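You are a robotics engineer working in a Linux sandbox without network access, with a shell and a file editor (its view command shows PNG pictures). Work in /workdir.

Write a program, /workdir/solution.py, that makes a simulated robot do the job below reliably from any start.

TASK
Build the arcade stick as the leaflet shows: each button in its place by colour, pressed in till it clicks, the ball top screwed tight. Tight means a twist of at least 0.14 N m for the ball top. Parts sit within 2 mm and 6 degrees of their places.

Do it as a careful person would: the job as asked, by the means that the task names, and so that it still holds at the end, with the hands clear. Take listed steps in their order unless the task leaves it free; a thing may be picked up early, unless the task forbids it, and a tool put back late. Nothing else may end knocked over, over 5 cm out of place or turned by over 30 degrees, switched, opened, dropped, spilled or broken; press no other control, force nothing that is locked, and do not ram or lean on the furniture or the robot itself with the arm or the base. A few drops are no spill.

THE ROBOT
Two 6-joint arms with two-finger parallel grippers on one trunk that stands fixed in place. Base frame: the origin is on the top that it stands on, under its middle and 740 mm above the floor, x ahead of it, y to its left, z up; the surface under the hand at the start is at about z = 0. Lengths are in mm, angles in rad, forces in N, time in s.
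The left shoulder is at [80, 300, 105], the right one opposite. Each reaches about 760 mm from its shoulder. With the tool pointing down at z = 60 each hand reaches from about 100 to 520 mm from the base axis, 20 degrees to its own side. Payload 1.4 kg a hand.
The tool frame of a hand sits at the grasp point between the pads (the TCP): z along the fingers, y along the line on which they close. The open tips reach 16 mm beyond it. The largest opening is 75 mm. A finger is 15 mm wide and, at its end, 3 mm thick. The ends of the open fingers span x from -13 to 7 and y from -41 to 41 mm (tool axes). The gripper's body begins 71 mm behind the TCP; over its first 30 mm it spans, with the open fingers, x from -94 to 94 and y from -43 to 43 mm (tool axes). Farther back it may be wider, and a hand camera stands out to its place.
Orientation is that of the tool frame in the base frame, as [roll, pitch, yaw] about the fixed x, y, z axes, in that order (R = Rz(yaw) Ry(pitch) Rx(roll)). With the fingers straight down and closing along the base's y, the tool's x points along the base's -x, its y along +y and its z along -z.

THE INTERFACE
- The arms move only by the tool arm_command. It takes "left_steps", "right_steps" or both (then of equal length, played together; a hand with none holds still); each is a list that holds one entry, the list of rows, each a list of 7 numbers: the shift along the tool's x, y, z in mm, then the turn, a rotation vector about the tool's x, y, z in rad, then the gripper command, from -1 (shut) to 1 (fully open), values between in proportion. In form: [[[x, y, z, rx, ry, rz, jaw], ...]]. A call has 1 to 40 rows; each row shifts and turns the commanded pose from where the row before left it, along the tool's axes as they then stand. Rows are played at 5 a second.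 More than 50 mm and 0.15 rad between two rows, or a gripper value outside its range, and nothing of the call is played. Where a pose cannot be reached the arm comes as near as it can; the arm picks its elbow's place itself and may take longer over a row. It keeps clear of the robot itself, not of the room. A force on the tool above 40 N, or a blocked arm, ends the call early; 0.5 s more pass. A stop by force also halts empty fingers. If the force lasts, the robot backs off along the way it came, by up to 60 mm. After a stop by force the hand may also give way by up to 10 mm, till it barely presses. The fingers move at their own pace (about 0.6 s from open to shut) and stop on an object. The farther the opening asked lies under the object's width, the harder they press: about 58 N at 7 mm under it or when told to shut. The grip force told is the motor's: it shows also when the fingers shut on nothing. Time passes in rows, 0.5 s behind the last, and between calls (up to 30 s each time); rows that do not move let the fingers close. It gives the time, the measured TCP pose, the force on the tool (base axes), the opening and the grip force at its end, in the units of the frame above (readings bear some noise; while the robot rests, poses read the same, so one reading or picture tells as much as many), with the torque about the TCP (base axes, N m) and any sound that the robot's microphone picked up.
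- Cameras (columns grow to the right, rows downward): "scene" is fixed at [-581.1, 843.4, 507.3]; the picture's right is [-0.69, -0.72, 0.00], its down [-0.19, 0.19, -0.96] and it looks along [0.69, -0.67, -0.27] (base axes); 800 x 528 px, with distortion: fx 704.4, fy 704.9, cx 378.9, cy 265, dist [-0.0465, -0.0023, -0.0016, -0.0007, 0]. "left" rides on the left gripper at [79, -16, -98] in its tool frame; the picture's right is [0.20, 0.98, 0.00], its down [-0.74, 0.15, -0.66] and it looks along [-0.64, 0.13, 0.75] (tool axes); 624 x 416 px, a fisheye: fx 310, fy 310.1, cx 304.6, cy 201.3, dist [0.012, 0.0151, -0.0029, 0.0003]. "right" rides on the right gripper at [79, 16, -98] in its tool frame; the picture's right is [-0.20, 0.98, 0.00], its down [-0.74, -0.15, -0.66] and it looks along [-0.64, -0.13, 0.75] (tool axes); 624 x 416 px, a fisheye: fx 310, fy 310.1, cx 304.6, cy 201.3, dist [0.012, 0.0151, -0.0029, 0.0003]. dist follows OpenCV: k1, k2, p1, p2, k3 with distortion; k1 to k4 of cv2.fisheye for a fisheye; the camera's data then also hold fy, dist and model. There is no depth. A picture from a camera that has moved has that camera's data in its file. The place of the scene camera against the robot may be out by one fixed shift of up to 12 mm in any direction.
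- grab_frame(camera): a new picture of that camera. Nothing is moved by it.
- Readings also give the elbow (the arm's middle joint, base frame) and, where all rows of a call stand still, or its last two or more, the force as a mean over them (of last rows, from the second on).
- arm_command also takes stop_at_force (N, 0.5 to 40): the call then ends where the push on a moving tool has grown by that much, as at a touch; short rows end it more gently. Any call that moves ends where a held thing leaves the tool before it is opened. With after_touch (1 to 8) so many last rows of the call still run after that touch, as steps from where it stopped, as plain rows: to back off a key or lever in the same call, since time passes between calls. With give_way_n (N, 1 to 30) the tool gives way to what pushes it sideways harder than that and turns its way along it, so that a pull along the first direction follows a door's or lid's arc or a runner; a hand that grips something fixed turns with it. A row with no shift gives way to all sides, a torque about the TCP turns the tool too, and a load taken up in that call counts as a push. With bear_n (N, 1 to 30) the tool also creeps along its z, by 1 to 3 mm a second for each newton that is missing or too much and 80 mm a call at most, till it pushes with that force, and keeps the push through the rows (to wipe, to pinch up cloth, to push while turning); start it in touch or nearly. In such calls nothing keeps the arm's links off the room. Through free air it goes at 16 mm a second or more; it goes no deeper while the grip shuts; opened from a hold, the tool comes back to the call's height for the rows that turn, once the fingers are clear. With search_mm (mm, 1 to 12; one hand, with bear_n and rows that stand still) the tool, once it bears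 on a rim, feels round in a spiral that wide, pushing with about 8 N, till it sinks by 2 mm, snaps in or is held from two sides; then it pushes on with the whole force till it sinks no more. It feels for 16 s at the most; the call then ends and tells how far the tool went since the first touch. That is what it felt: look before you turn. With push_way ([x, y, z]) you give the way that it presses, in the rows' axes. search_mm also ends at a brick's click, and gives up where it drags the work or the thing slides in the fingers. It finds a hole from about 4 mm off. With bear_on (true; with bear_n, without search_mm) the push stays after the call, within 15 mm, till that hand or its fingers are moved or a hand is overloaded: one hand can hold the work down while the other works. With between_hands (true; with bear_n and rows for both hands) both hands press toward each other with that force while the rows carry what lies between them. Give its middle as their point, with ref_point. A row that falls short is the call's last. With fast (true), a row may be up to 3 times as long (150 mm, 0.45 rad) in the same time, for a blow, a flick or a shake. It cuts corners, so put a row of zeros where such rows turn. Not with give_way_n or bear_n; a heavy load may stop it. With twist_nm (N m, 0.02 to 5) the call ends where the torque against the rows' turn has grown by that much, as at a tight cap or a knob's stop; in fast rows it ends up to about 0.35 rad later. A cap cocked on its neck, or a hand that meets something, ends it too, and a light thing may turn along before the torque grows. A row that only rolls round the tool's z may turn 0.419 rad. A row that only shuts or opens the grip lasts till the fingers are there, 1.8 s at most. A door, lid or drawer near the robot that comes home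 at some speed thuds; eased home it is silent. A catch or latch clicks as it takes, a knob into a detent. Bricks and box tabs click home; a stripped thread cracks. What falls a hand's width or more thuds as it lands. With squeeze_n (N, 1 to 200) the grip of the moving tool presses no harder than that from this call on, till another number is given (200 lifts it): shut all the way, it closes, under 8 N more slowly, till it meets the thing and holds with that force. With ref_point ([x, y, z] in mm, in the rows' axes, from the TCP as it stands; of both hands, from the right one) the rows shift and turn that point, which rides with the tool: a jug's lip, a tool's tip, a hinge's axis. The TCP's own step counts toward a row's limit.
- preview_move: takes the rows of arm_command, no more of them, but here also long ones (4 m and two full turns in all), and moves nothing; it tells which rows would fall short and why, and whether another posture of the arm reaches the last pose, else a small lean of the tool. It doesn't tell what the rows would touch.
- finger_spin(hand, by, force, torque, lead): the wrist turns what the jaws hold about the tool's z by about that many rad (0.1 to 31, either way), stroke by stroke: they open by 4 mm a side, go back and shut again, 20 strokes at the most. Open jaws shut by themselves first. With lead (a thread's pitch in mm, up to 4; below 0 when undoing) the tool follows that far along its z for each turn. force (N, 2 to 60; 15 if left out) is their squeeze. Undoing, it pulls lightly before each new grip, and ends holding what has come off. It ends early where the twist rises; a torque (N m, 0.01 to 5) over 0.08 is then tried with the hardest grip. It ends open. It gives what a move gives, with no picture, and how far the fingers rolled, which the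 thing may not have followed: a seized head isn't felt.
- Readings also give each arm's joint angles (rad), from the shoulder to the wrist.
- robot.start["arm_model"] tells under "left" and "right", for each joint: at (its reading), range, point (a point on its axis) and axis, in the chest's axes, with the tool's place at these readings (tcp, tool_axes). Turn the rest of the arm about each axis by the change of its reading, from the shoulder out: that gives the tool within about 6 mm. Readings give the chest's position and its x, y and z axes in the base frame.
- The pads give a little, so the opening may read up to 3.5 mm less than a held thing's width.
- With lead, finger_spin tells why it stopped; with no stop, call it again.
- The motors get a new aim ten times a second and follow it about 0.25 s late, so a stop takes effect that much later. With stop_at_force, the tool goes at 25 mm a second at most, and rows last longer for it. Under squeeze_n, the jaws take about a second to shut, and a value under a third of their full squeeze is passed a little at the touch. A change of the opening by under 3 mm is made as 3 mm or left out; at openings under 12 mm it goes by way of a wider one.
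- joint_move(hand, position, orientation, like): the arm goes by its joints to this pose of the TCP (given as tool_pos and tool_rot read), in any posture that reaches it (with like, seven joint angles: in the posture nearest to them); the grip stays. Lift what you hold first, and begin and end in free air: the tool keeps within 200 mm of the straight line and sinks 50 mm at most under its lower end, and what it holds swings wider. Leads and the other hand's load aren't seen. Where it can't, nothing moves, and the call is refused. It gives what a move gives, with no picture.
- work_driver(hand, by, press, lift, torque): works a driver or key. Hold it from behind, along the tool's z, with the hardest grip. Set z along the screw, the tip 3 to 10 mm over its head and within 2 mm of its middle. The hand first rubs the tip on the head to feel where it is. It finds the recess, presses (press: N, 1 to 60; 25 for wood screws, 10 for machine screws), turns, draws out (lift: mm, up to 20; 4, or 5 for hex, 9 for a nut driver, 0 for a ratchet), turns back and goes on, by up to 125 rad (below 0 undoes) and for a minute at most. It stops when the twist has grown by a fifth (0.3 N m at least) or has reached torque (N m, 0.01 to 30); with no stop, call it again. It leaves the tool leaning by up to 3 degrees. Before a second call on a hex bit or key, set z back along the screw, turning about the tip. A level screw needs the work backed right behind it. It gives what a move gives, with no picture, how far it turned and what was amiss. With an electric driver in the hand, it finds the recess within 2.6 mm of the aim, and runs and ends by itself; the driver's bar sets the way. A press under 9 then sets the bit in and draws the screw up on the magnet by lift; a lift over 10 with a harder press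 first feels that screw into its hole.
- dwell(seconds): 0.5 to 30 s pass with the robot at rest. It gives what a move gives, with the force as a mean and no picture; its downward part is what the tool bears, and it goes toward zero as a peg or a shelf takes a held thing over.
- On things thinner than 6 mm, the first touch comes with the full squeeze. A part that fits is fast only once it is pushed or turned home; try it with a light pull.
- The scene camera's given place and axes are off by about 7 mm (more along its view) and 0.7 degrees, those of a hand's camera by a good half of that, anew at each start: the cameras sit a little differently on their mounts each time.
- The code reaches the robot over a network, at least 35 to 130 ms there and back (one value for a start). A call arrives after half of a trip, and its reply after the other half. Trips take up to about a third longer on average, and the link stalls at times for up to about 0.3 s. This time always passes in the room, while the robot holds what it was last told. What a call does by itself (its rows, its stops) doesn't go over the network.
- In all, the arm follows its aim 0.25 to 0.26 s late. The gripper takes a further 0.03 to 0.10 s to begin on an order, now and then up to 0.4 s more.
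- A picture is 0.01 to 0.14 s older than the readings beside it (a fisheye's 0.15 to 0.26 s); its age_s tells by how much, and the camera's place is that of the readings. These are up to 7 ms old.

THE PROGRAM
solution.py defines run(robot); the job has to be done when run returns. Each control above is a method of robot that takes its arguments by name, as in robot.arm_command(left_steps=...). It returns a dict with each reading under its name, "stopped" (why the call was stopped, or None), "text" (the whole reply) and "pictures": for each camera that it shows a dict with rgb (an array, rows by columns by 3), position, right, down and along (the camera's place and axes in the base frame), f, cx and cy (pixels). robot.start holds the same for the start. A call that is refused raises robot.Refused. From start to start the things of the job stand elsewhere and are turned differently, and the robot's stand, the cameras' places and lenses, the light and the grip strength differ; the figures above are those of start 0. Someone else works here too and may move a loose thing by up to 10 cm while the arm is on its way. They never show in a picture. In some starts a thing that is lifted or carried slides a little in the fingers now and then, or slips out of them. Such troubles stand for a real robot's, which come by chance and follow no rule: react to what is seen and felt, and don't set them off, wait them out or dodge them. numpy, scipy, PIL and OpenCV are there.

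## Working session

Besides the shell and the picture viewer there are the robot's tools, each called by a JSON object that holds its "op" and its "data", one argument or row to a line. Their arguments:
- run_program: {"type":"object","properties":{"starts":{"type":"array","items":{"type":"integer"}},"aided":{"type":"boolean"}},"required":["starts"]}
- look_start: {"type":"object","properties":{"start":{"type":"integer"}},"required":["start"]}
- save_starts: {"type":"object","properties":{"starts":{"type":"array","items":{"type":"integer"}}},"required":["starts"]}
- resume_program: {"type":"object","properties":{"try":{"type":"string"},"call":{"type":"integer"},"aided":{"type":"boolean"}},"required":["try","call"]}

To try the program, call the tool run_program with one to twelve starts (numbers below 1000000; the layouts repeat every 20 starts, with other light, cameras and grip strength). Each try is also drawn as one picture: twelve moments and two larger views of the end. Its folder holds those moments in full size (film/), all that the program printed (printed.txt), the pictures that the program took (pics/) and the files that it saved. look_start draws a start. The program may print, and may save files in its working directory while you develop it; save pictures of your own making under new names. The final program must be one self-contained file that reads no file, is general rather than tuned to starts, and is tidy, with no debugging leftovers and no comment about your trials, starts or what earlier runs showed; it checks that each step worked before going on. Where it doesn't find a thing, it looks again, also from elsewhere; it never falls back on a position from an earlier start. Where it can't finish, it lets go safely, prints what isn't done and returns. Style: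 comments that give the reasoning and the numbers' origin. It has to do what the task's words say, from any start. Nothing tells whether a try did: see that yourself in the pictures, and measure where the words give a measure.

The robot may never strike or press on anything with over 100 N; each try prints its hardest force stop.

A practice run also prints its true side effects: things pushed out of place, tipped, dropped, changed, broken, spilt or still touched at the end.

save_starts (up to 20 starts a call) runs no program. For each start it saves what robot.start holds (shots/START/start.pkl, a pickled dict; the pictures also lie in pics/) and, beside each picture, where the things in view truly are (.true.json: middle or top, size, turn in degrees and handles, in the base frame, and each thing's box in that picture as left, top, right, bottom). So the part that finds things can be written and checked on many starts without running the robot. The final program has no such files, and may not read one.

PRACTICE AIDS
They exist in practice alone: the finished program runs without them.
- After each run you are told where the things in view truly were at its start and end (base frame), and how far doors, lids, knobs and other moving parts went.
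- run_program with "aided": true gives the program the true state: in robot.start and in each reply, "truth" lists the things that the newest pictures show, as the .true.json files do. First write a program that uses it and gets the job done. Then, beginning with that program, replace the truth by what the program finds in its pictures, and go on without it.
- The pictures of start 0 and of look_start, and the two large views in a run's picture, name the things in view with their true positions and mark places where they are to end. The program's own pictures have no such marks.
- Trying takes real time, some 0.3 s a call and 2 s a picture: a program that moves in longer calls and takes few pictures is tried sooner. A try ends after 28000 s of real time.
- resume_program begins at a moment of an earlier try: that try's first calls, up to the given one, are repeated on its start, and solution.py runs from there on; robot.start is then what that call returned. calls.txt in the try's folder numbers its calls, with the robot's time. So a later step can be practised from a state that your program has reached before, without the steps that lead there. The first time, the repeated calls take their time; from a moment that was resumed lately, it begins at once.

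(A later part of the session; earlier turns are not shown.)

{"op": "run_program", "data": {
  "starts": [170,171,172,173,174,175,176,177,178,179,183,186],
  "aided": true
}}

```text
start 170: the program ran to its end; ended at 934 s after 546 calls; force stops 0; side effects: none; picture: runs/026_start170/film.png
truly, at the start (base frame, mm): shaft sleeve middle [196.0, 152.0, 6.0], turned 86.0 degrees; dust washer middle [245.0, 206.0, 12.0], turned -90.0 degrees; teal button middle [465.0, 166.0, 20.0], turned 50.0 degrees; yellow button middle [373.0, -312.0, 20.0], turned -143.0 degrees; red button middle [283.0, 290.0, 20.0], turned 87.0 degrees; purple button middle [305.0, -204.0, 20.0], turned -90.0 degrees; red button middle [496.0, -233.0, 19.0], turned 144.0 degrees; purple button middle [504.0, 247.0, 18.0], turned -21.0 degrees; yellow button middle [241.0, -320.0, 20.0], turned -107.0 degrees; teal button middle [385.0, 175.0, 20.0], turned 84.0 degrees; small white button middle [385.0, 266.0, 20.0], turned 168.0 degrees; small white button middle [456.0, -364.0, 13.0], turned -85.0 degrees; ball top middle [370.0, -204.0, 21.0], turned -90.0 degrees; microfibre cloth middle [335.0, 462.0, 15.0], its own corners [[419.0, 430.0, 9.0], [357.0, 485.0, 1.0], [215.0, 510.0, 1.0], [357.0, 359.0, 1.0]], 26% lying open; arcade stick case middle [350.0, -14.0, 48.0], turned -90.0 degrees; arcade kit mat middle [350.0, -14.0, 7.0], turned -90.0 degrees
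truly, at the end (base frame, mm): shaft sleeve middle [347.0, 74.0, 69.0], turned 111.0 degrees; dust washer middle [347.0, 75.0, 57.0], turned -91.0 degrees; teal button middle [319.0, -121.0, 48.0], turned 20.0 degrees; yellow button middle [367.0, -47.0, 48.0], turned -99.0 degrees; red button middle [367.0, -84.0, 48.0], turned 43.0 degrees; purple button middle [326.0, -47.0, 48.0], turned -134.0 degrees; red button middle [313.0, -10.0, 48.0], turned -157.0 degrees; purple button middle [360.0, -121.0, 48.0], turned -94.0 degrees; yellow button middle [326.0, -84.0, 48.0], turned -46.0 degrees; teal button middle [354.0, -10.0, 48.0], turned 54.0 degrees; small white button middle [416.0, 8.0, 48.0], turned 124.0 degrees; small white button middle [416.0, -30.0, 48.0], turned 117.0 degrees; ball top middle [346.0, 74.0, 99.0], turned -60.0 degrees; microfibre cloth middle [335.0, 462.0, 15.0], its own corners [[419.0, 430.0, 9.0], [357.0, 485.0, 1.0], [215.0, 510.0, 1.0], [357.0, 359.0, 1.0]], 26% lying open; arcade stick case middle [350.0, -14.0, 48.0], turned -90.0 degrees
The arcade stick is built.

start 171: the program ran to its end; ended at 804 s after 483 calls; force stops 0; side effects: none; picture: runs/026_start171/film.png
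truly, at the start (base frame, mm): shaft sleeve middle [232.0, 206.0, 17.0], turned 40.0 degrees; dust washer middle [245.0, 256.0, 12.0], turned -90.0 degrees; teal button middle [459.0, 223.0, 20.0], turned -84.0 degrees; yellow button middle [426.0, -318.0, 16.0], turned 25.0 degrees; red button middle [257.0, 308.0, 20.0], turned -8.0 degrees; purple button middle [305.0, -154.0, 20.0], turned -90.0 degrees; red button middle [471.0, -164.0, 20.0], turned -162.0 degrees; purple button middle [441.0, 309.0, 20.0], turned 13.0 degrees; yellow button middle [258.0, -248.0, 20.0], turned 70.0 degrees; teal button middle [365.0, 226.0, 20.0], turned -90.0 degrees; small white button middle [370.0, 291.0, 20.0], turned -90.0 degrees; small white button middle [454.0, -259.0, 20.0], turned -60.0 degrees; ball top middle [414.0, -163.0, 21.0], turned 129.0 degrees; microfibre cloth middle [335.0, 512.0, 15.0], its own corners [[419.0, 480.0, 9.0], [357.0, 535.0, 1.0], [215.0, 560.0, 1.0], [357.0, 409.0, 1.0]], 26% lying open; arcade stick case middle [350.0, 36.0, 48.0], turned -90.0 degrees; arcade kit mat middle [350.0, 36.0, 7.0], turned -90.0 degrees
truly, at the end (base frame, mm): shaft sleeve middle [346.0, 124.0, 69.0], turned 53.0 degrees; dust washer middle [346.0, 124.0, 57.0], turned -100.0 degrees; teal button middle [319.0, -71.0, 48.0], turned -129.0 degrees; yellow button middle [367.0, 3.0, 48.0], turned 70.0 degrees; red button middle [313.0, 40.0, 48.0], turned -83.0 degrees; purple button middle [326.0, 3.0, 48.0], turned -60.0 degrees; red button middle [367.0, -34.0, 48.0], turned -102.0 degrees; purple button middle [360.0, -71.0, 48.0], turned -33.0 degrees; yellow button middle [326.0, -34.0, 48.0], turned 104.0 degrees; teal button middle [354.0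, 40.0, 48.0], turned -120.0 degrees; small white button middle [416.0, 58.0, 48.0], turned -120.0 degrees; small white button middle [416.0, 20.0, 48.0], turned -15.0 degrees; ball top middle [346.0, 124.0, 99.0], turned 158.0 degrees; microfibre cloth middle [335.0, 512.0, 15.0], its own corners [[419.0, 480.0, 9.0], [357.0, 535.0, 1.0], [215.0, 560.0, 1.0], [357.0, 409.0, 1.0]], 26% lying open; arcade stick case middle [350.0, 36.0, 48.0], turned -90.0 degrees; arcade kit mat middle [350.0, 36.0, 7.0], turned -90.0 degrees
The arcade stick is built.

start 172: the program ran to its end; ended at 868 s after 519 calls; force stops 0; side effects: none; picture: runs/026_start172/film.png
truly, at the start (base frame, mm): shaft sleeve middle [478.0, 337.0, 17.0], turned 137.0 degrees; dust washer middle [245.0, 306.0, 12.0], turned -90.0 degrees; teal button middle [477.0, 284.0, 20.0], turned 167.0 degrees; yellow button middle [375.0, -219.0, 20.0], turned -16.0 degrees; red button middle [308.0, 303.0, 20.0], turned -45.0 degrees; purple button middle [320.0, -146.0, 20.0], turned -104.0 degrees; red button middle [435.0, -104.0, 20.0], turned -90.0 degrees; purple button middle [426.0, 396.0, 20.0], turned -42.0 degrees; yellow button middle [271.0, -200.0, 20.0], turned 143.0 degrees; teal button middle [365.0, 276.0, 20.0], turned -90.0 degrees; small white button middle [370.0, 359.0, 20.0], turned 108.0 degrees; small white button middle [516.0, -148.0, 16.0], turned -101.0 degrees; ball top middle [370.0, -104.0, 21.0], turned -90.0 degrees; arcade stick case middle [350.0, 86.0, 48.0], turned -90.0 degrees; arcade kit mat middle [350.0, 86.0, 7.0], turned -90.0 degrees; arcade stick leaflet middle [615.0, 119.0, 133.0], turned -89.0 degrees
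truly, at the end (base frame, mm): shaft sleeve middle [347.0, 174.0, 69.0], turned 61.0 degrees; dust washer middle [347.0, 174.0, 57.0], turned -104.0 degrees; teal button middle [319.0, -21.0, 48.0], turned 167.0 degrees; yellow button middle [367.0, 53.0, 48.0], turned 14.0 degrees; red button middle [367.0, 16.0, 48.0], turned -120.0 degrees; purple button middle [360.0, -21.0, 48.0], turned -90.0 degrees; red button middle [313.0, 90.0, 48.0], turned -45.0 degrees; purple button middle [326.0, 53.0, 48.0], turned -102.0 degrees; yellow button middle [326.0, 16.0, 48.0], turned 159.0 degrees; teal button middle [354.0, 90.0, 48.0], turned -105.0 degrees; small white button middle [416.0, 108.0, 48.0], turned 64.0 degrees; small white button middle [416.0, 70.0, 48.0], turned -72.0 degrees; ball top middle [346.0, 174.0, 99.0], turned -45.0 degrees; microfibre cloth middle [335.0, 562.0, 15.0], its own corners [[419.0, 530.0, 9.0], [357.0, 585.0, 1.0], [215.0, 610.0, 1.0], [357.0, 459.0, 1.0]], 26% lying open; arcade stick case middle [350.0, 86.0, 48.0], turned -90.0 degrees; arcade kit mat middle [350.0, 86.0, 7.0], turned -90.0 degrees
The arcade stick is built.

start 173: the program ran to its end; ended at 824 s after 486 calls; force stops 0; side effects: none; picture: runs/026_start173/film.png
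truly, at the start (base frame, mm): shaft sleeve middle [324.0, 203.0, 17.0], turned 26.0 degrees; dust washer middle [245.0, 256.0, 12.0], turned -90.0 degrees; teal button middle [430.0, 226.0, 20.0], turned -90.0 degrees; yellow button middle [370.0, -219.0, 20.0], turned -90.0 degrees; red button middle [261.0, 331.0, 20.0], turned 11.0 degrees; purple button middle [305.0, -154.0, 20.0], turned -90.0 degrees; red button middle [435.0, -154.0, 20.0], turned -90.0 degrees; purple button middle [468.0, 304.0, 20.0], turned -100.0 degrees; yellow button middle [249.0, -248.0, 20.0], turned -90.0 degrees; teal button middle [365.0, 226.0, 20.0], turned -90.0 degrees; small white button middle [370.0, 320.0, 20.0], turned -17.0 degrees; small white button middle [421.0, -248.0, 20.0], turned 87.0 degrees; ball top middle [370.0, -154.0, 21.0], turned -90.0 degrees; microfibre cloth middle [335.0, 512.0, 15.0], its own corners [[419.0, 480.0, 9.0], [357.0, 535.0, 1.0], [215.0, 560.0, 1.0], [357.0, 409.0, 1.0]], 26% lying open; arcade stick case middle [350.0, 36.0, 48.0], turned -90.0 degrees; arcade kit mat middle [350.0, 36.0, 7.0], turned -90.0 degrees
truly, at the end (base frame, mm): shaft sleeve middle [346.0, 124.0, 69.0], turned -48.0 degrees; dust washer middle [347.0, 124.0, 57.0], turned -100.0 degrees; teal button middle [319.0, -71.0, 48.0], turned -135.0 degrees; yellow button middle [367.0, 3.0, 48.0], turned -60.0 degrees; red button middle [313.0, 40.0, 48.0], turned -64.0 degrees; purple button middle [360.0, -71.0, 48.0], turned -60.0 degrees; red button middle [367.0, -34.0, 48.0], turned -60.0 degrees; purple button middle [326.0, 3.0, 48.0], turned -160.0 degrees; yellow button middle [326.0, -34.0, 48.0], turned -45.0 degrees; teal button middle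 [354.0, 40.0, 48.0], turned -119.0 degrees; small white button middle [416.0, 58.0, 48.0], turned -47.0 degrees; small white button middle [416.0, 20.0, 48.0], turned 117.0 degrees; ball top middle [346.0, 124.0, 99.0], turned -75.0 degrees; microfibre cloth middle [335.0, 512.0, 15.0], its own corners [[419.0, 480.0, 9.0], [357.0, 535.0, 1.0], [215.0, 560.0, 1.0], [357.0, 409.0, 1.0]], 26% lying open; arcade stick case middle [350.0, 36.0, 48.0], turned -90.0 degrees; arcade kit mat middle [350.0, 36.0, 7.0], turned -90.0 degrees
The arcade stick is built.

start 174: the program ran to its end; ended at 3225 s after 2296 calls; force stops 0; side effects: none; picture: runs/026_start174/film.png
truly, at the start (base frame, mm): shaft sleeve middle [144.0, 235.0, 6.0], turned 85.0 degrees; dust washer middle [195.0, 206.0, 12.0], turned -90.0 degrees; teal button middle [446.0, 197.0, 19.0], turned -97.0 degrees; yellow button middle [313.0, -285.0, 20.0], turned 43.0 degrees; red button middle [272.0, 251.0, 20.0], turned 56.0 degrees; purple button middle [257.0, -221.0, 20.0], turned 71.0 degrees; red button middle [430.0, -157.0, 20.0], turned -121.0 degrees; purple button middle [434.0, 288.0, 20.0], turned 162.0 degrees; yellow button middle [222.0, -311.0, 20.0], turned -64.0 degrees; teal button middle [325.0, 205.0, 20.0], turned 5.0 degrees; small white button middle [347.0, 304.0, 20.0], turned -153.0 degrees; small white button middle [431.0, -314.0, 20.0], turned 47.0 degrees; ball top middle [320.0, -204.0, 21.0], turned -90.0 degrees; microfibre cloth middle [285.0, 462.0, 15.0], its own corners [[369.0, 430.0, 9.0], [307.0, 485.0, 1.0], [165.0, 510.0, 1.0], [307.0, 359.0, 1.0]], 26% lying open; arcade stick case middle [300.0, -14.0, 48.0], turned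 -90.0 degrees; arcade kit mat middle [300.0, -14.0, 7.0], turned -90.0 degrees
truly, at the end (base frame, mm): dust washer middle [195.0, 206.0, 12.0], turned -90.0 degrees; teal button middle [269.0, -121.0, 48.0], turned -158.0 degrees; yellow button middle [317.0, -47.0, 48.0], turned 88.0 degrees; red button middle [263.0, -10.0, 48.0], turned 10.0 degrees; purple button middle [310.0, -121.0, 48.0], turned 87.0 degrees; red button middle [317.0, -84.0, 48.0], turned -61.0 degrees; purple button middle [276.0, -47.0, 48.0], turned 102.0 degrees; yellow button middle [276.0, -84.0, 48.0], turned 26.0 degrees; teal button middle [304.0, -10.0, 48.0], turned -41.0 degrees; small white button middle [366.0, -30.0, 48.0], turned 162.0 degrees; small white button middle [366.0, 8.0, 48.0], turned 91.0 degrees; ball top middle [320.0, -204.0, 21.0], turned -90.0 degrees; microfibre cloth middle [285.0, 462.0, 15.0], its own corners [[369.0, 430.0, 9.0], [307.0, 485.0, 1.0], [165.0, 510.0, 1.0], [307.0, 359.0, 1.0]], 26% lying open; arcade stick case middle [300.0, -14.0, 48.0], turned -90.0 degrees; arcade kit mat middle [300.0, -14.0, 7.0], turned -90.0 degrees
shaft sleeve: the jaws stand at 1 mm
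shaft sleeve: none is to be seen where a hand can take it
shaft sleeve: none is to be seen where a hand can take it
shaft sleeve: none is to be seen where a hand can take it
shaft sleeve: none is to be seen where a hand can take it
shaft sleeve: none is to be seen where a hand can take it
shaft sleeve: none is to be seen where a hand can take it
shaft sleeve: none is to be seen where a hand can take it
shaft sleeve: none is to be seen where a hand can take it
shaft sleeve: none is to be seen where a hand can take it
shaft sleeve: none is to be seen where a hand can take it
shaft sleeve: none is to be seen where a hand can take it
shaft sleeve: none is to be seen where a hand can take it
shaft sleeve: none is to be seen where a hand can take it
shaft sleeve: none is to be seen where a hand can take it
shaft sleeve: none is to be seen where a hand can take it
shaft sleeve: none is to be seen where a hand can take it
shaft sleeve: none is to be seen where a hand can take it
shaft sleeve: none is to be seen where a hand can take it
shaft sleeve: none is to be seen where a hand can take it
Stopped: too many tries. Not done: shaft sleeve, dust washer, ball top.

start 175: the program ran to its end; ended at 885 s after 518 calls; force stops 0; side effects: none; picture: runs/026_start175/film.png
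truly, at the start (base frame, mm): shaft sleeve middle [274.0, 277.0, 17.0], turned 73.0 degrees; dust washer middle [195.0, 306.0, 12.0], turned -90.0 degrees; teal button middle [380.0, 276.0, 20.0], turned -90.0 degrees; yellow button middle [335.0, -170.0, 20.0], turned -128.0 degrees; red button middle [185.0, 359.0, 20.0], turned -29.0 degrees; purple button middle [171.0, -41.0, 20.0], turned -86.0 degrees; red button middle [408.0, -106.0, 20.0], turned 0.0 degrees; purple button middle [410.0, 380.0, 20.0], turned -26.0 degrees; yellow button middle [234.0, -202.0, 20.0], turned -173.0 degrees; teal button middle [315.0, 276.0, 20.0], turned -90.0 degrees; small white button middle [320.0, 341.0, 20.0], turned -90.0 degrees; small white button middle [350.0, -229.0, 20.0], turned -169.0 degrees; ball top middle [320.0, -104.0, 21.0], turned -90.0 degrees; arcade stick case middle [300.0, 86.0, 48.0], turned -90.0 degrees; arcade kit mat middle [300.0, 86.0, 7.0], turned -90.0 degrees; microfibre cloth middle [285.0, 562.0, 15.0], its own corners [[369.0, 530.0, 9.0], [307.0, 585.0, 1.0], [165.0, 610.0, 1.0], [307.0, 459.0, 1.0]], 26% lying open
truly, at the end (base frame, mm): shaft sleeve middle [297.0, 174.0, 69.0], turned 52.0 degrees; dust washer middle [297.0, 174.0, 57.0], turned -165.0 degrees; teal button middle [269.0, -21.0, 48.0], turned -135.0 degrees; yellow button middle [317.0, 53.0, 48.0], turned -98.0 degrees; red button middle [263.0, 90.0, 48.0], turned -149.0 degrees; purple button middle [276.0, 53.0, 48.0], turned -132.0 degrees; red button middle [317.0, 16.0, 48.0], turned 15.0 degrees; purple button middle [310.0, -21.0, 48.0], turned -101.0 degrees; yellow button middle [276.0, 16.0, 48.0], turned -127.0 degrees; teal button middle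 [304.0, 90.0, 48.0], turned 167.0 degrees; small white button middle [366.0, 70.0, 48.0], turned -150.0 degrees; small white button middle [366.0, 108.0, 48.0], turned -120.0 degrees; ball top middle [296.0, 174.0, 99.0], turned -60.0 degrees; microfibre cloth middle [285.0, 562.0, 15.0], its own corners [[369.0, 530.0, 9.0], [307.0, 585.0, 1.0], [165.0, 610.0, 1.0], [307.0, 459.0, 1.0]], 26% lying open; arcade stick case middle [300.0, 86.0, 48.0], turned -90.0 degrees; arcade kit mat middle [300.0, 86.0, 7.0], turned -90.0 degrees
teal button: it is not between the fingers
The arcade stick is built.

start 176: the program ran to its end; ended at 964 s after 541 calls; force stops 0; side effects: none; picture: runs/026_start176/film.png
truly, at the start (base frame, mm): shaft sleeve middle [163.0, -56.0, 17.0], turned -159.0 degrees; dust washer middle [195.0, 256.0, 12.0], turned -90.0 degrees; teal button middle [380.0, 226.0, 20.0], turned -90.0 degrees; yellow button middle [322.0, -264.0, 20.0], turned 34.0 degrees; red button middle [255.0, 291.0, 20.0], turned -90.0 degrees; purple button middle [266.0, -165.0, 20.0], turned -72.0 degrees; red button middle [404.0, -163.0, 20.0], turned -163.0 degrees; purple button middle [382.0, 320.0, 20.0], turned 98.0 degrees; yellow button middle [188.0, -201.0, 20.0], turned -122.0 degrees; teal button middle [315.0, 226.0, 20.0], turned -90.0 degrees; small white button middle [329.0, 319.0, 20.0], turned 22.0 degrees; small white button middle [480.0, -317.0, 16.0], turned -165.0 degrees; ball top middle [320.0, -154.0, 21.0], turned -90.0 degrees; microfibre cloth middle [285.0, 512.0, 15.0], its own corners [[369.0, 480.0, 9.0], [307.0, 535.0, 1.0], [165.0, 560.0, 1.0], [307.0, 409.0, 1.0]], 26% lying open; arcade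 stick case middle [300.0, 36.0, 48.0], turned -90.0 degrees; arcade kit mat middle [300.0, 36.0, 7.0], turned -90.0 degrees
truly, at the end (base frame, mm): shaft sleeve middle [297.0, 124.0, 69.0], turned -111.0 degrees; dust washer middle [297.0, 124.0, 57.0], turned -137.0 degrees; teal button middle [304.0, 40.0, 48.0], turned -139.0 degrees; yellow button middle [317.0, 3.0, 48.0], turned 65.0 degrees; red button middle [317.0, -34.0, 48.0], turned -150.0 degrees; purple button middle [310.0, -71.0, 48.0], turned -57.0 degrees; red button middle [263.0, 40.0, 48.0], turned -134.0 degrees; purple button middle [276.0, 3.0, 48.0], turned 38.0 degrees; yellow button middle [276.0, -34.0, 48.0], turned -76.0 degrees; teal button middle [269.0, -71.0, 48.0], turned 69.0 degrees; small white button middle [367.0, 58.0, 48.0], turned -22.0 degrees; small white button middle [366.0, 20.0, 48.0], turned -120.0 degrees; ball top middle [297.0, 124.0, 99.0], turned -45.0 degrees; microfibre cloth middle [285.0, 512.0, 15.0], its own corners [[369.0, 480.0, 9.0], [307.0, 535.0, 1.0], [165.0, 560.0, 1.0], [307.0, 409.0, 1.0]], 26% lying open; arcade stick case middle [300.0, 36.0, 48.0], turned -90.0 degrees; arcade kit mat middle [300.0, 36.0, 7.0], turned -90.0 degrees
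teal button: the left arm stopped: stopped in row 4 (left hand): the held thing left the tool; the commanded pose is now the measured one
The arcade stick is built.

start 177: the program ran to its end; ended at 847 s after 487 calls; force stops 0; side effects: none; picture: runs/026_start177/film.png
truly, at the start (base frame, mm): shaft sleeve middle [399.0, 339.0, 17.0], turned 31.0 degrees; dust washer middle [245.0, 256.0, 12.0], turned -90.0 degrees; teal button middle [430.0, 226.0, 20.0], turned -90.0 degrees; yellow button middle [366.0, -265.0, 20.0], turned 79.0 degrees; red button middle [303.0, 328.0, 20.0], turned 157.0 degrees; purple button middle [305.0, -154.0, 20.0], turned -90.0 degrees; red button middle [453.0, -163.0, 20.0], turned 171.0 degrees; purple button middle [477.0, 322.0, 20.0], turned 20.0 degrees; yellow button middle [274.0, -247.0, 20.0], turned 135.0 degrees; teal button middle [365.0, 226.0, 20.0], turned -90.0 degrees; small white button middle [370.0, 291.0, 20.0], turned -90.0 degrees; small white button middle [470.0, -244.0, 20.0], turned -162.0 degrees; ball top middle [370.0, -154.0, 21.0], turned -90.0 degrees; microfibre cloth middle [335.0, 512.0, 15.0], its own corners [[419.0, 480.0, 9.0], [357.0, 535.0, 1.0], [215.0, 560.0, 1.0], [357.0, 409.0, 1.0]], 26% lying open; arcade stick case middle [350.0, 36.0, 48.0], turned -90.0 degrees; arcade kit mat middle [350.0, 36.0, 7.0], turned -90.0 degrees
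truly, at the end (base frame, mm): shaft sleeve middle [347.0, 124.0, 69.0], turned 8.0 degrees; dust washer middle [346.0, 124.0, 57.0], turned -104.0 degrees; teal button middle [319.0, -71.0, 48.0], turned -135.0 degrees; yellow button middle [326.0, -34.0, 48.0], turned 124.0 degrees; red button middle [367.0, -34.0, 48.0], turned 112.0 degrees; purple button middle [360.0, -71.0, 48.0], turned -60.0 degrees; red button middle [313.0, 40.0, 48.0], turned -144.0 degrees; purple button middle [326.0, 3.0, 48.0], turned -41.0 degrees; yellow button middle [367.0, 3.0, 48.0], turned 166.0 degrees; teal button middle [354.0, 40.0, 48.0], turned -119.0 degrees; small white button middle [416.0, 58.0, 48.0], turned -120.0 degrees; small white button middle [416.0, 20.0, 48.0], turned -103.0 degrees; ball top middle [346.0, 124.0, 99.0], turned -61.0 degrees; microfibre cloth middle [335.0, 512.0, 15.0], its own corners [[419.0, 480.0, 9.0], [357.0, 535.0, 1.0], [215.0, 560.0, 1.0], [357.0, 409.0, 1.0]], 26% lying open; arcade stick case middle [350.0, 36.0, 48.0], turned -90.0 degrees; arcade kit mat middle [350.0, 36.0, 7.0], turned -90.0 degrees
The arcade stick is built.

start 178: the program ran to its end; ended at 947 s after 538 calls; force stops 0; side effects: none; picture: runs/026_start178/film.png
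truly, at the start (base frame, mm): shaft sleeve middle [437.0, 317.0, 17.0], turned 147.0 degrees; dust washer middle [245.0, 256.0, 12.0], turned -90.0 degrees; teal button middle [497.0, 187.0, 19.0], turned -80.0 degrees; yellow button middle [370.0, -219.0, 20.0], turned -90.0 degrees; red button middle [339.0, 301.0, 20.0], turned 24.0 degrees; purple button middle [205.0, -129.0, 19.0], turned -125.0 degrees; red button middle [435.0, -154.0, 20.0], turned -90.0 degrees; purple button middle [453.0, 270.0, 20.0], turned 17.0 degrees; yellow button middle [217.0, -264.0, 20.0], turned 82.0 degrees; teal button middle [365.0, 226.0, 20.0], turned -90.0 degrees; small white button middle [387.0, 292.0, 20.0], turned -3.0 degrees; small white button middle [435.0, -219.0, 20.0], turned -90.0 degrees; ball top middle [370.0, -154.0, 21.0], turned -90.0 degrees; microfibre cloth middle [335.0, 512.0, 15.0], its own corners [[419.0, 480.0, 9.0], [357.0, 535.0, 1.0], [215.0, 560.0, 1.0], [357.0, 409.0, 1.0]], 26% lying open; arcade stick case middle [350.0, 36.0, 48.0], turned -90.0 degrees; arcade kit mat middle [350.0, 36.0, 7.0], turned -90.0 degrees
truly, at the end (base frame, mm): shaft sleeve middle [346.0, 125.0, 69.0], turned 125.0 degrees; dust washer middle [346.0, 125.0, 57.0], turned -80.0 degrees; teal button middle [319.0, -71.0, 48.0], turned -71.0 degrees; yellow button middle [367.0, 3.0, 48.0], turned -60.0 degrees; red button middle [313.0, 40.0, 48.0], turned -21.0 degrees; purple button middle [360.0, -71.0, 48.0], turned -112.0 degrees; red button middle [367.0, -34.0, 48.0], turned -60.0 degrees; purple button middle [326.0, 3.0, 48.0], turned 1.0 degrees; yellow button middle [326.0, -34.0, 48.0], turned 158.0 degrees; teal button middle [354.0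, 40.0, 48.0], turned -120.0 degrees; small white button middle [416.0, 20.0, 48.0], turned -48.0 degrees; small white button middle [416.0, 58.0, 48.0], turned -60.0 degrees; ball top middle [346.0, 124.0, 99.0], turned -45.0 degrees; microfibre cloth middle [335.0, 512.0, 15.0], its own corners [[419.0, 480.0, 9.0], [357.0, 535.0, 1.0], [215.0, 560.0, 1.0], [357.0, 409.0, 1.0]], 26% lying open; arcade stick case middle [350.0, 36.0, 48.0], turned -90.0 degrees; arcade kit mat middle [350.0, 36.0, 7.0], turned -90.0 degrees
red button: it is not between the fingers
The arcade stick is built.

start 179: the program ran to its end; ended at 1006 s after 583 calls; force stops 0; side effects: none; picture: runs/026_start179/film.png
truly, at the start (base frame, mm): shaft sleeve middle [237.0, 165.0, 17.0], turned -77.0 degrees; dust washer middle [245.0, 206.0, 12.0], turned -90.0 degrees; teal button middle [430.0, 176.0, 20.0], turned -90.0 degrees; yellow button middle [370.0, -269.0, 20.0], turned -90.0 degrees; red button middle [298.0, 312.0, 19.0], turned 97.0 degrees; purple button middle [222.0, -154.0, 20.0], turned 105.0 degrees; red button middle [435.0, -204.0, 20.0], turned -90.0 degrees; purple button middle [499.0, 240.0, 18.0], turned 93.0 degrees; yellow button middle [218.0, -245.0, 20.0], turned 179.0 degrees; teal button middle [365.0, 190.0, 20.0], turned -118.0 degrees; small white button middle [383.0, 285.0, 20.0], turned 142.0 degrees; small white button middle [422.0, -308.0, 20.0], turned 152.0 degrees; ball top middle [370.0, -204.0, 21.0], turned -90.0 degrees; microfibre cloth middle [335.0, 462.0, 15.0], its own corners [[419.0, 430.0, 9.0], [357.0, 485.0, 1.0], [215.0, 510.0, 1.0], [357.0, 359.0, 1.0]], 26% lying open; arcade stick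 case middle [350.0, -14.0, 48.0], turned -90.0 degrees; arcade kit mat middle [350.0, -14.0, 7.0], turned -90.0 degrees
truly, at the end (base frame, mm): shaft sleeve middle [347.0, 74.0, 69.0], turned -45.0 degrees; dust washer middle [347.0, 74.0, 57.0], turned -37.0 degrees; teal button middle [319.0, -121.0, 48.0], turned 65.0 degrees; yellow button middle [367.0, -47.0, 48.0], turned -45.0 degrees; red button middle [313.0, -10.0, 48.0], turned -61.0 degrees; purple button middle [326.0, -47.0, 48.0], turned 136.0 degrees; red button middle [367.0, -84.0, 48.0], turned -75.0 degrees; purple button middle [360.0, -121.0, 48.0], turned 32.0 degrees; yellow button middle [326.0, -84.0, 48.0], turned -136.0 degrees; teal button middle [354.0, -10.0, 48.0], turned -148.0 degrees; small white button middle [416.0, 8.0, 48.0], turned 98.0 degrees; small white button middle [416.0, -30.0, 48.0], turned -178.0 degrees; ball top middle [346.0, 74.0, 99.0], turned -60.0 degrees; microfibre cloth middle [335.0, 462.0, 15.0], its own corners [[419.0, 430.0, 9.0], [357.0, 485.0, 1.0], [215.0, 510.0, 1.0], [357.0, 359.0, 1.0]], 26% lying open; arcade stick case middle [350.0, -14.0, 48.0], turned -90.0 degrees
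red button: the left arm stopped: stopped in row 11 (left hand): the held thing left the tool; the commanded pose is now the measured one
dust washer: the left arm stopped: stopped in row 3 (left hand): the held thing left the tool; the commanded pose is now the measured one
The arcade stick is built.

start 183: the program ran to its end; ended at 854 s after 493 calls; force stops 0; side effects: none; picture: runs/026_start183/film.png
truly, at the start (base frame, mm): shaft sleeve middle [268.0, 123.0, 17.0], turned -63.0 degrees; dust washer middle [195.0, 156.0, 12.0], turned -90.0 degrees; teal button middle [415.0, 122.0, 20.0], turned 44.0 degrees; yellow button middle [320.0, -319.0, 20.0], turned -90.0 degrees; red button middle [257.0, 273.0, 16.0], turned -3.0 degrees; purple button middle [152.0, -222.0, 18.0], turned -131.0 degrees; red button middle [385.0, -254.0, 20.0], turned -90.0 degrees; purple button middle [427.0, 189.0, 20.0], turned -28.0 degrees; yellow button middle [226.0, -331.0, 20.0], turned -57.0 degrees; teal button middle [315.0, 126.0, 20.0], turned -90.0 degrees; small white button middle [329.0, 210.0, 20.0], turned -23.0 degrees; small white button middle [396.0, -327.0, 20.0], turned 16.0 degrees; ball top middle [320.0, -254.0, 21.0], turned -90.0 degrees; microfibre cloth middle [285.0, 412.0, 15.0], its own corners [[369.0, 380.0, 9.0], [307.0, 435.0, 1.0], [165.0, 460.0, 1.0], [307.0, 309.0, 1.0]], 26% lying open; arcade stick case middle [300.0, -64.0, 48.0], turned -90.0 degrees; arcade stick leaflet middle [562.0, -69.0, 133.0], turned -90.0 degrees
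truly, at the end (base frame, mm): shaft sleeve middle [296.0, 24.0, 69.0], turned -85.0 degrees; dust washer middle [296.0, 24.0, 57.0], turned -90.0 degrees; teal button middle [269.0, -171.0, 48.0], turned 14.0 degrees; yellow button middle [317.0, -97.0, 48.0], turned -60.0 degrees; red button middle [263.0, -60.0, 48.0], turned -122.0 degrees; purple button middle [276.0, -97.0, 48.0], turned 3.0 degrees; red button middle [317.0, -134.0, 48.0], turned -75.0 degrees; purple button middle [310.0, -171.0, 48.0], turned -73.0 degrees; yellow button middle [276.0, -134.0, 48.0], turned 2.0 degrees; teal button middle [304.0, -60.0, 48.0], turned -135.0 degrees; small white button middle [366.0, -80.0, 48.0], turned -23.0 degrees; small white button middle [366.0, -42.0, 48.0], turned 62.0 degrees; ball top middle [296.0, 24.0, 99.0], turned -60.0 degrees; microfibre cloth middle [285.0, 412.0, 15.0], its own corners [[369.0, 380.0, 9.0], [307.0, 435.0, 1.0], [165.0, 460.0, 1.0], [307.0, 309.0, 1.0]], 26% lying open; arcade stick case middle [300.0, -64.0, 48.0], turned -90.0 degrees; arcade kit mat middle [300.0, -64.0, 7.0], turned -90.0 degrees
The arcade stick is built.

start 186: the program ran to its end; ended at 900 s after 521 calls; force stops 0; side effects: none; picture: runs/026_start186/film.png
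truly, at the start (base frame, mm): shaft sleeve middle [201.0, 356.0, 13.0], turned 73.0 degrees; dust washer middle [245.0, 306.0, 12.0], turned -90.0 degrees; teal button middle [496.0, 186.0, 19.0], turned -150.0 degrees; yellow button middle [392.0, -219.0, 20.0], turned 171.0 degrees; red button middle [305.0, 341.0, 20.0], turned -90.0 degrees; purple button middle [305.0, -104.0, 20.0], turned -90.0 degrees; red button middle [435.0, -104.0, 20.0], turned -90.0 degrees; purple button middle [435.0, 341.0, 20.0], turned -90.0 degrees; yellow button middle [283.0, -216.0, 20.0], turned 78.0 degrees; teal button middle [365.0, 276.0, 20.0], turned -90.0 degrees; small white button middle [370.0, 341.0, 20.0], turned -90.0 degrees; small white button middle [557.0, -193.0, 16.0], turned 12.0 degrees; ball top middle [370.0, -104.0, 21.0], turned -90.0 degrees; arcade stick case middle [350.0, 86.0, 48.0], turned -90.0 degrees; arcade kit mat middle [350.0, 86.0, 7.0], turned -90.0 degrees; microfibre cloth middle [335.0, 562.0, 15.0], its own corners [[419.0, 530.0, 9.0], [357.0, 585.0, 1.0], [215.0, 610.0, 1.0], [357.0, 459.0, 1.0]], 26% lying open
truly, at the end (base frame, mm): shaft sleeve middle [346.0, 174.0, 69.0], turned -16.0 degrees; dust washer middle [346.0, 174.0, 57.0], turned -105.0 degrees; teal button middle [319.0, -21.0, 48.0], turned 164.0 degrees; yellow button middle [326.0, 16.0, 48.0], turned -160.0 degrees; red button middle [313.0, 90.0, 48.0], turned -150.0 degrees; purple button middle [360.0, -21.0, 48.0], turned -90.0 degrees; red button middle [367.0, 16.0, 48.0], turned -61.0 degrees; purple button middle [326.0, 53.0, 48.0], turned -135.0 degrees; yellow button middle [367.0, 53.0, 48.0], turned 107.0 degrees; teal button middle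 [354.0, 90.0, 48.0], turned -176.0 degrees; small white button middle [416.0, 70.0, 48.0], turned -135.0 degrees; small white button middle [416.0, 108.0, 48.0], turned 44.0 degrees; ball top middle [346.0, 174.0, 99.0], turned -45.0 degrees; microfibre cloth middle [335.0, 562.0, 15.0], its own corners [[419.0, 530.0, 9.0], [357.0, 585.0, 1.0], [215.0, 610.0, 1.0], [357.0, 459.0, 1.0]], 26% lying open; arcade stick case middle [350.0, 86.0, 48.0], turned -90.0 degrees; arcade kit mat middle [350.0, 86.0, 7.0], turned -90.0 degrees
white button: it is not seen in its place
The arcade stick is built.
```

```bash
cd /workdir; ls; ls runs | tail -15; wc -l src/*.py; cat w/tr.sh
```

```text
build.py
pics
runs
shots
solution.py
src
start0
w
026_start175
026_start176
026_start177
026_start178
026_start179
026_start183
026_start186
m0
m1
m10
m11
m14
m3
m4
m6
    64 src/10_geometry.py
   132 src/20_view.py
   232 src/30_arm.py
   198 src/40_case.py
   269 src/50_shapes.py
   295 src/60_bench.py
   410 src/70_hand.py
   342 src/80_job.py
  1942 total
# tr.sh RUN FROMCALL NLINES : compact log from a call number on
awk -v n=$2 '{k=substr($1,2)+0} k>=n' /workdir/runs/$1/dev.txt | grep -v "${V:- loc \|recover$\|insert$\|PRINT\| wo }" | sed "s/^\[\([0-9]*\) [0-9]*s\]/\1/; s/np.float64//g; s/  */ /g; s/\.0\([],]\)/\1/g; s/, / /g; s/ roll -*0.00//; s/ slack.*//; s/> arm_command {}/>/" | cut -c1-${W:-105} | head -$3
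```

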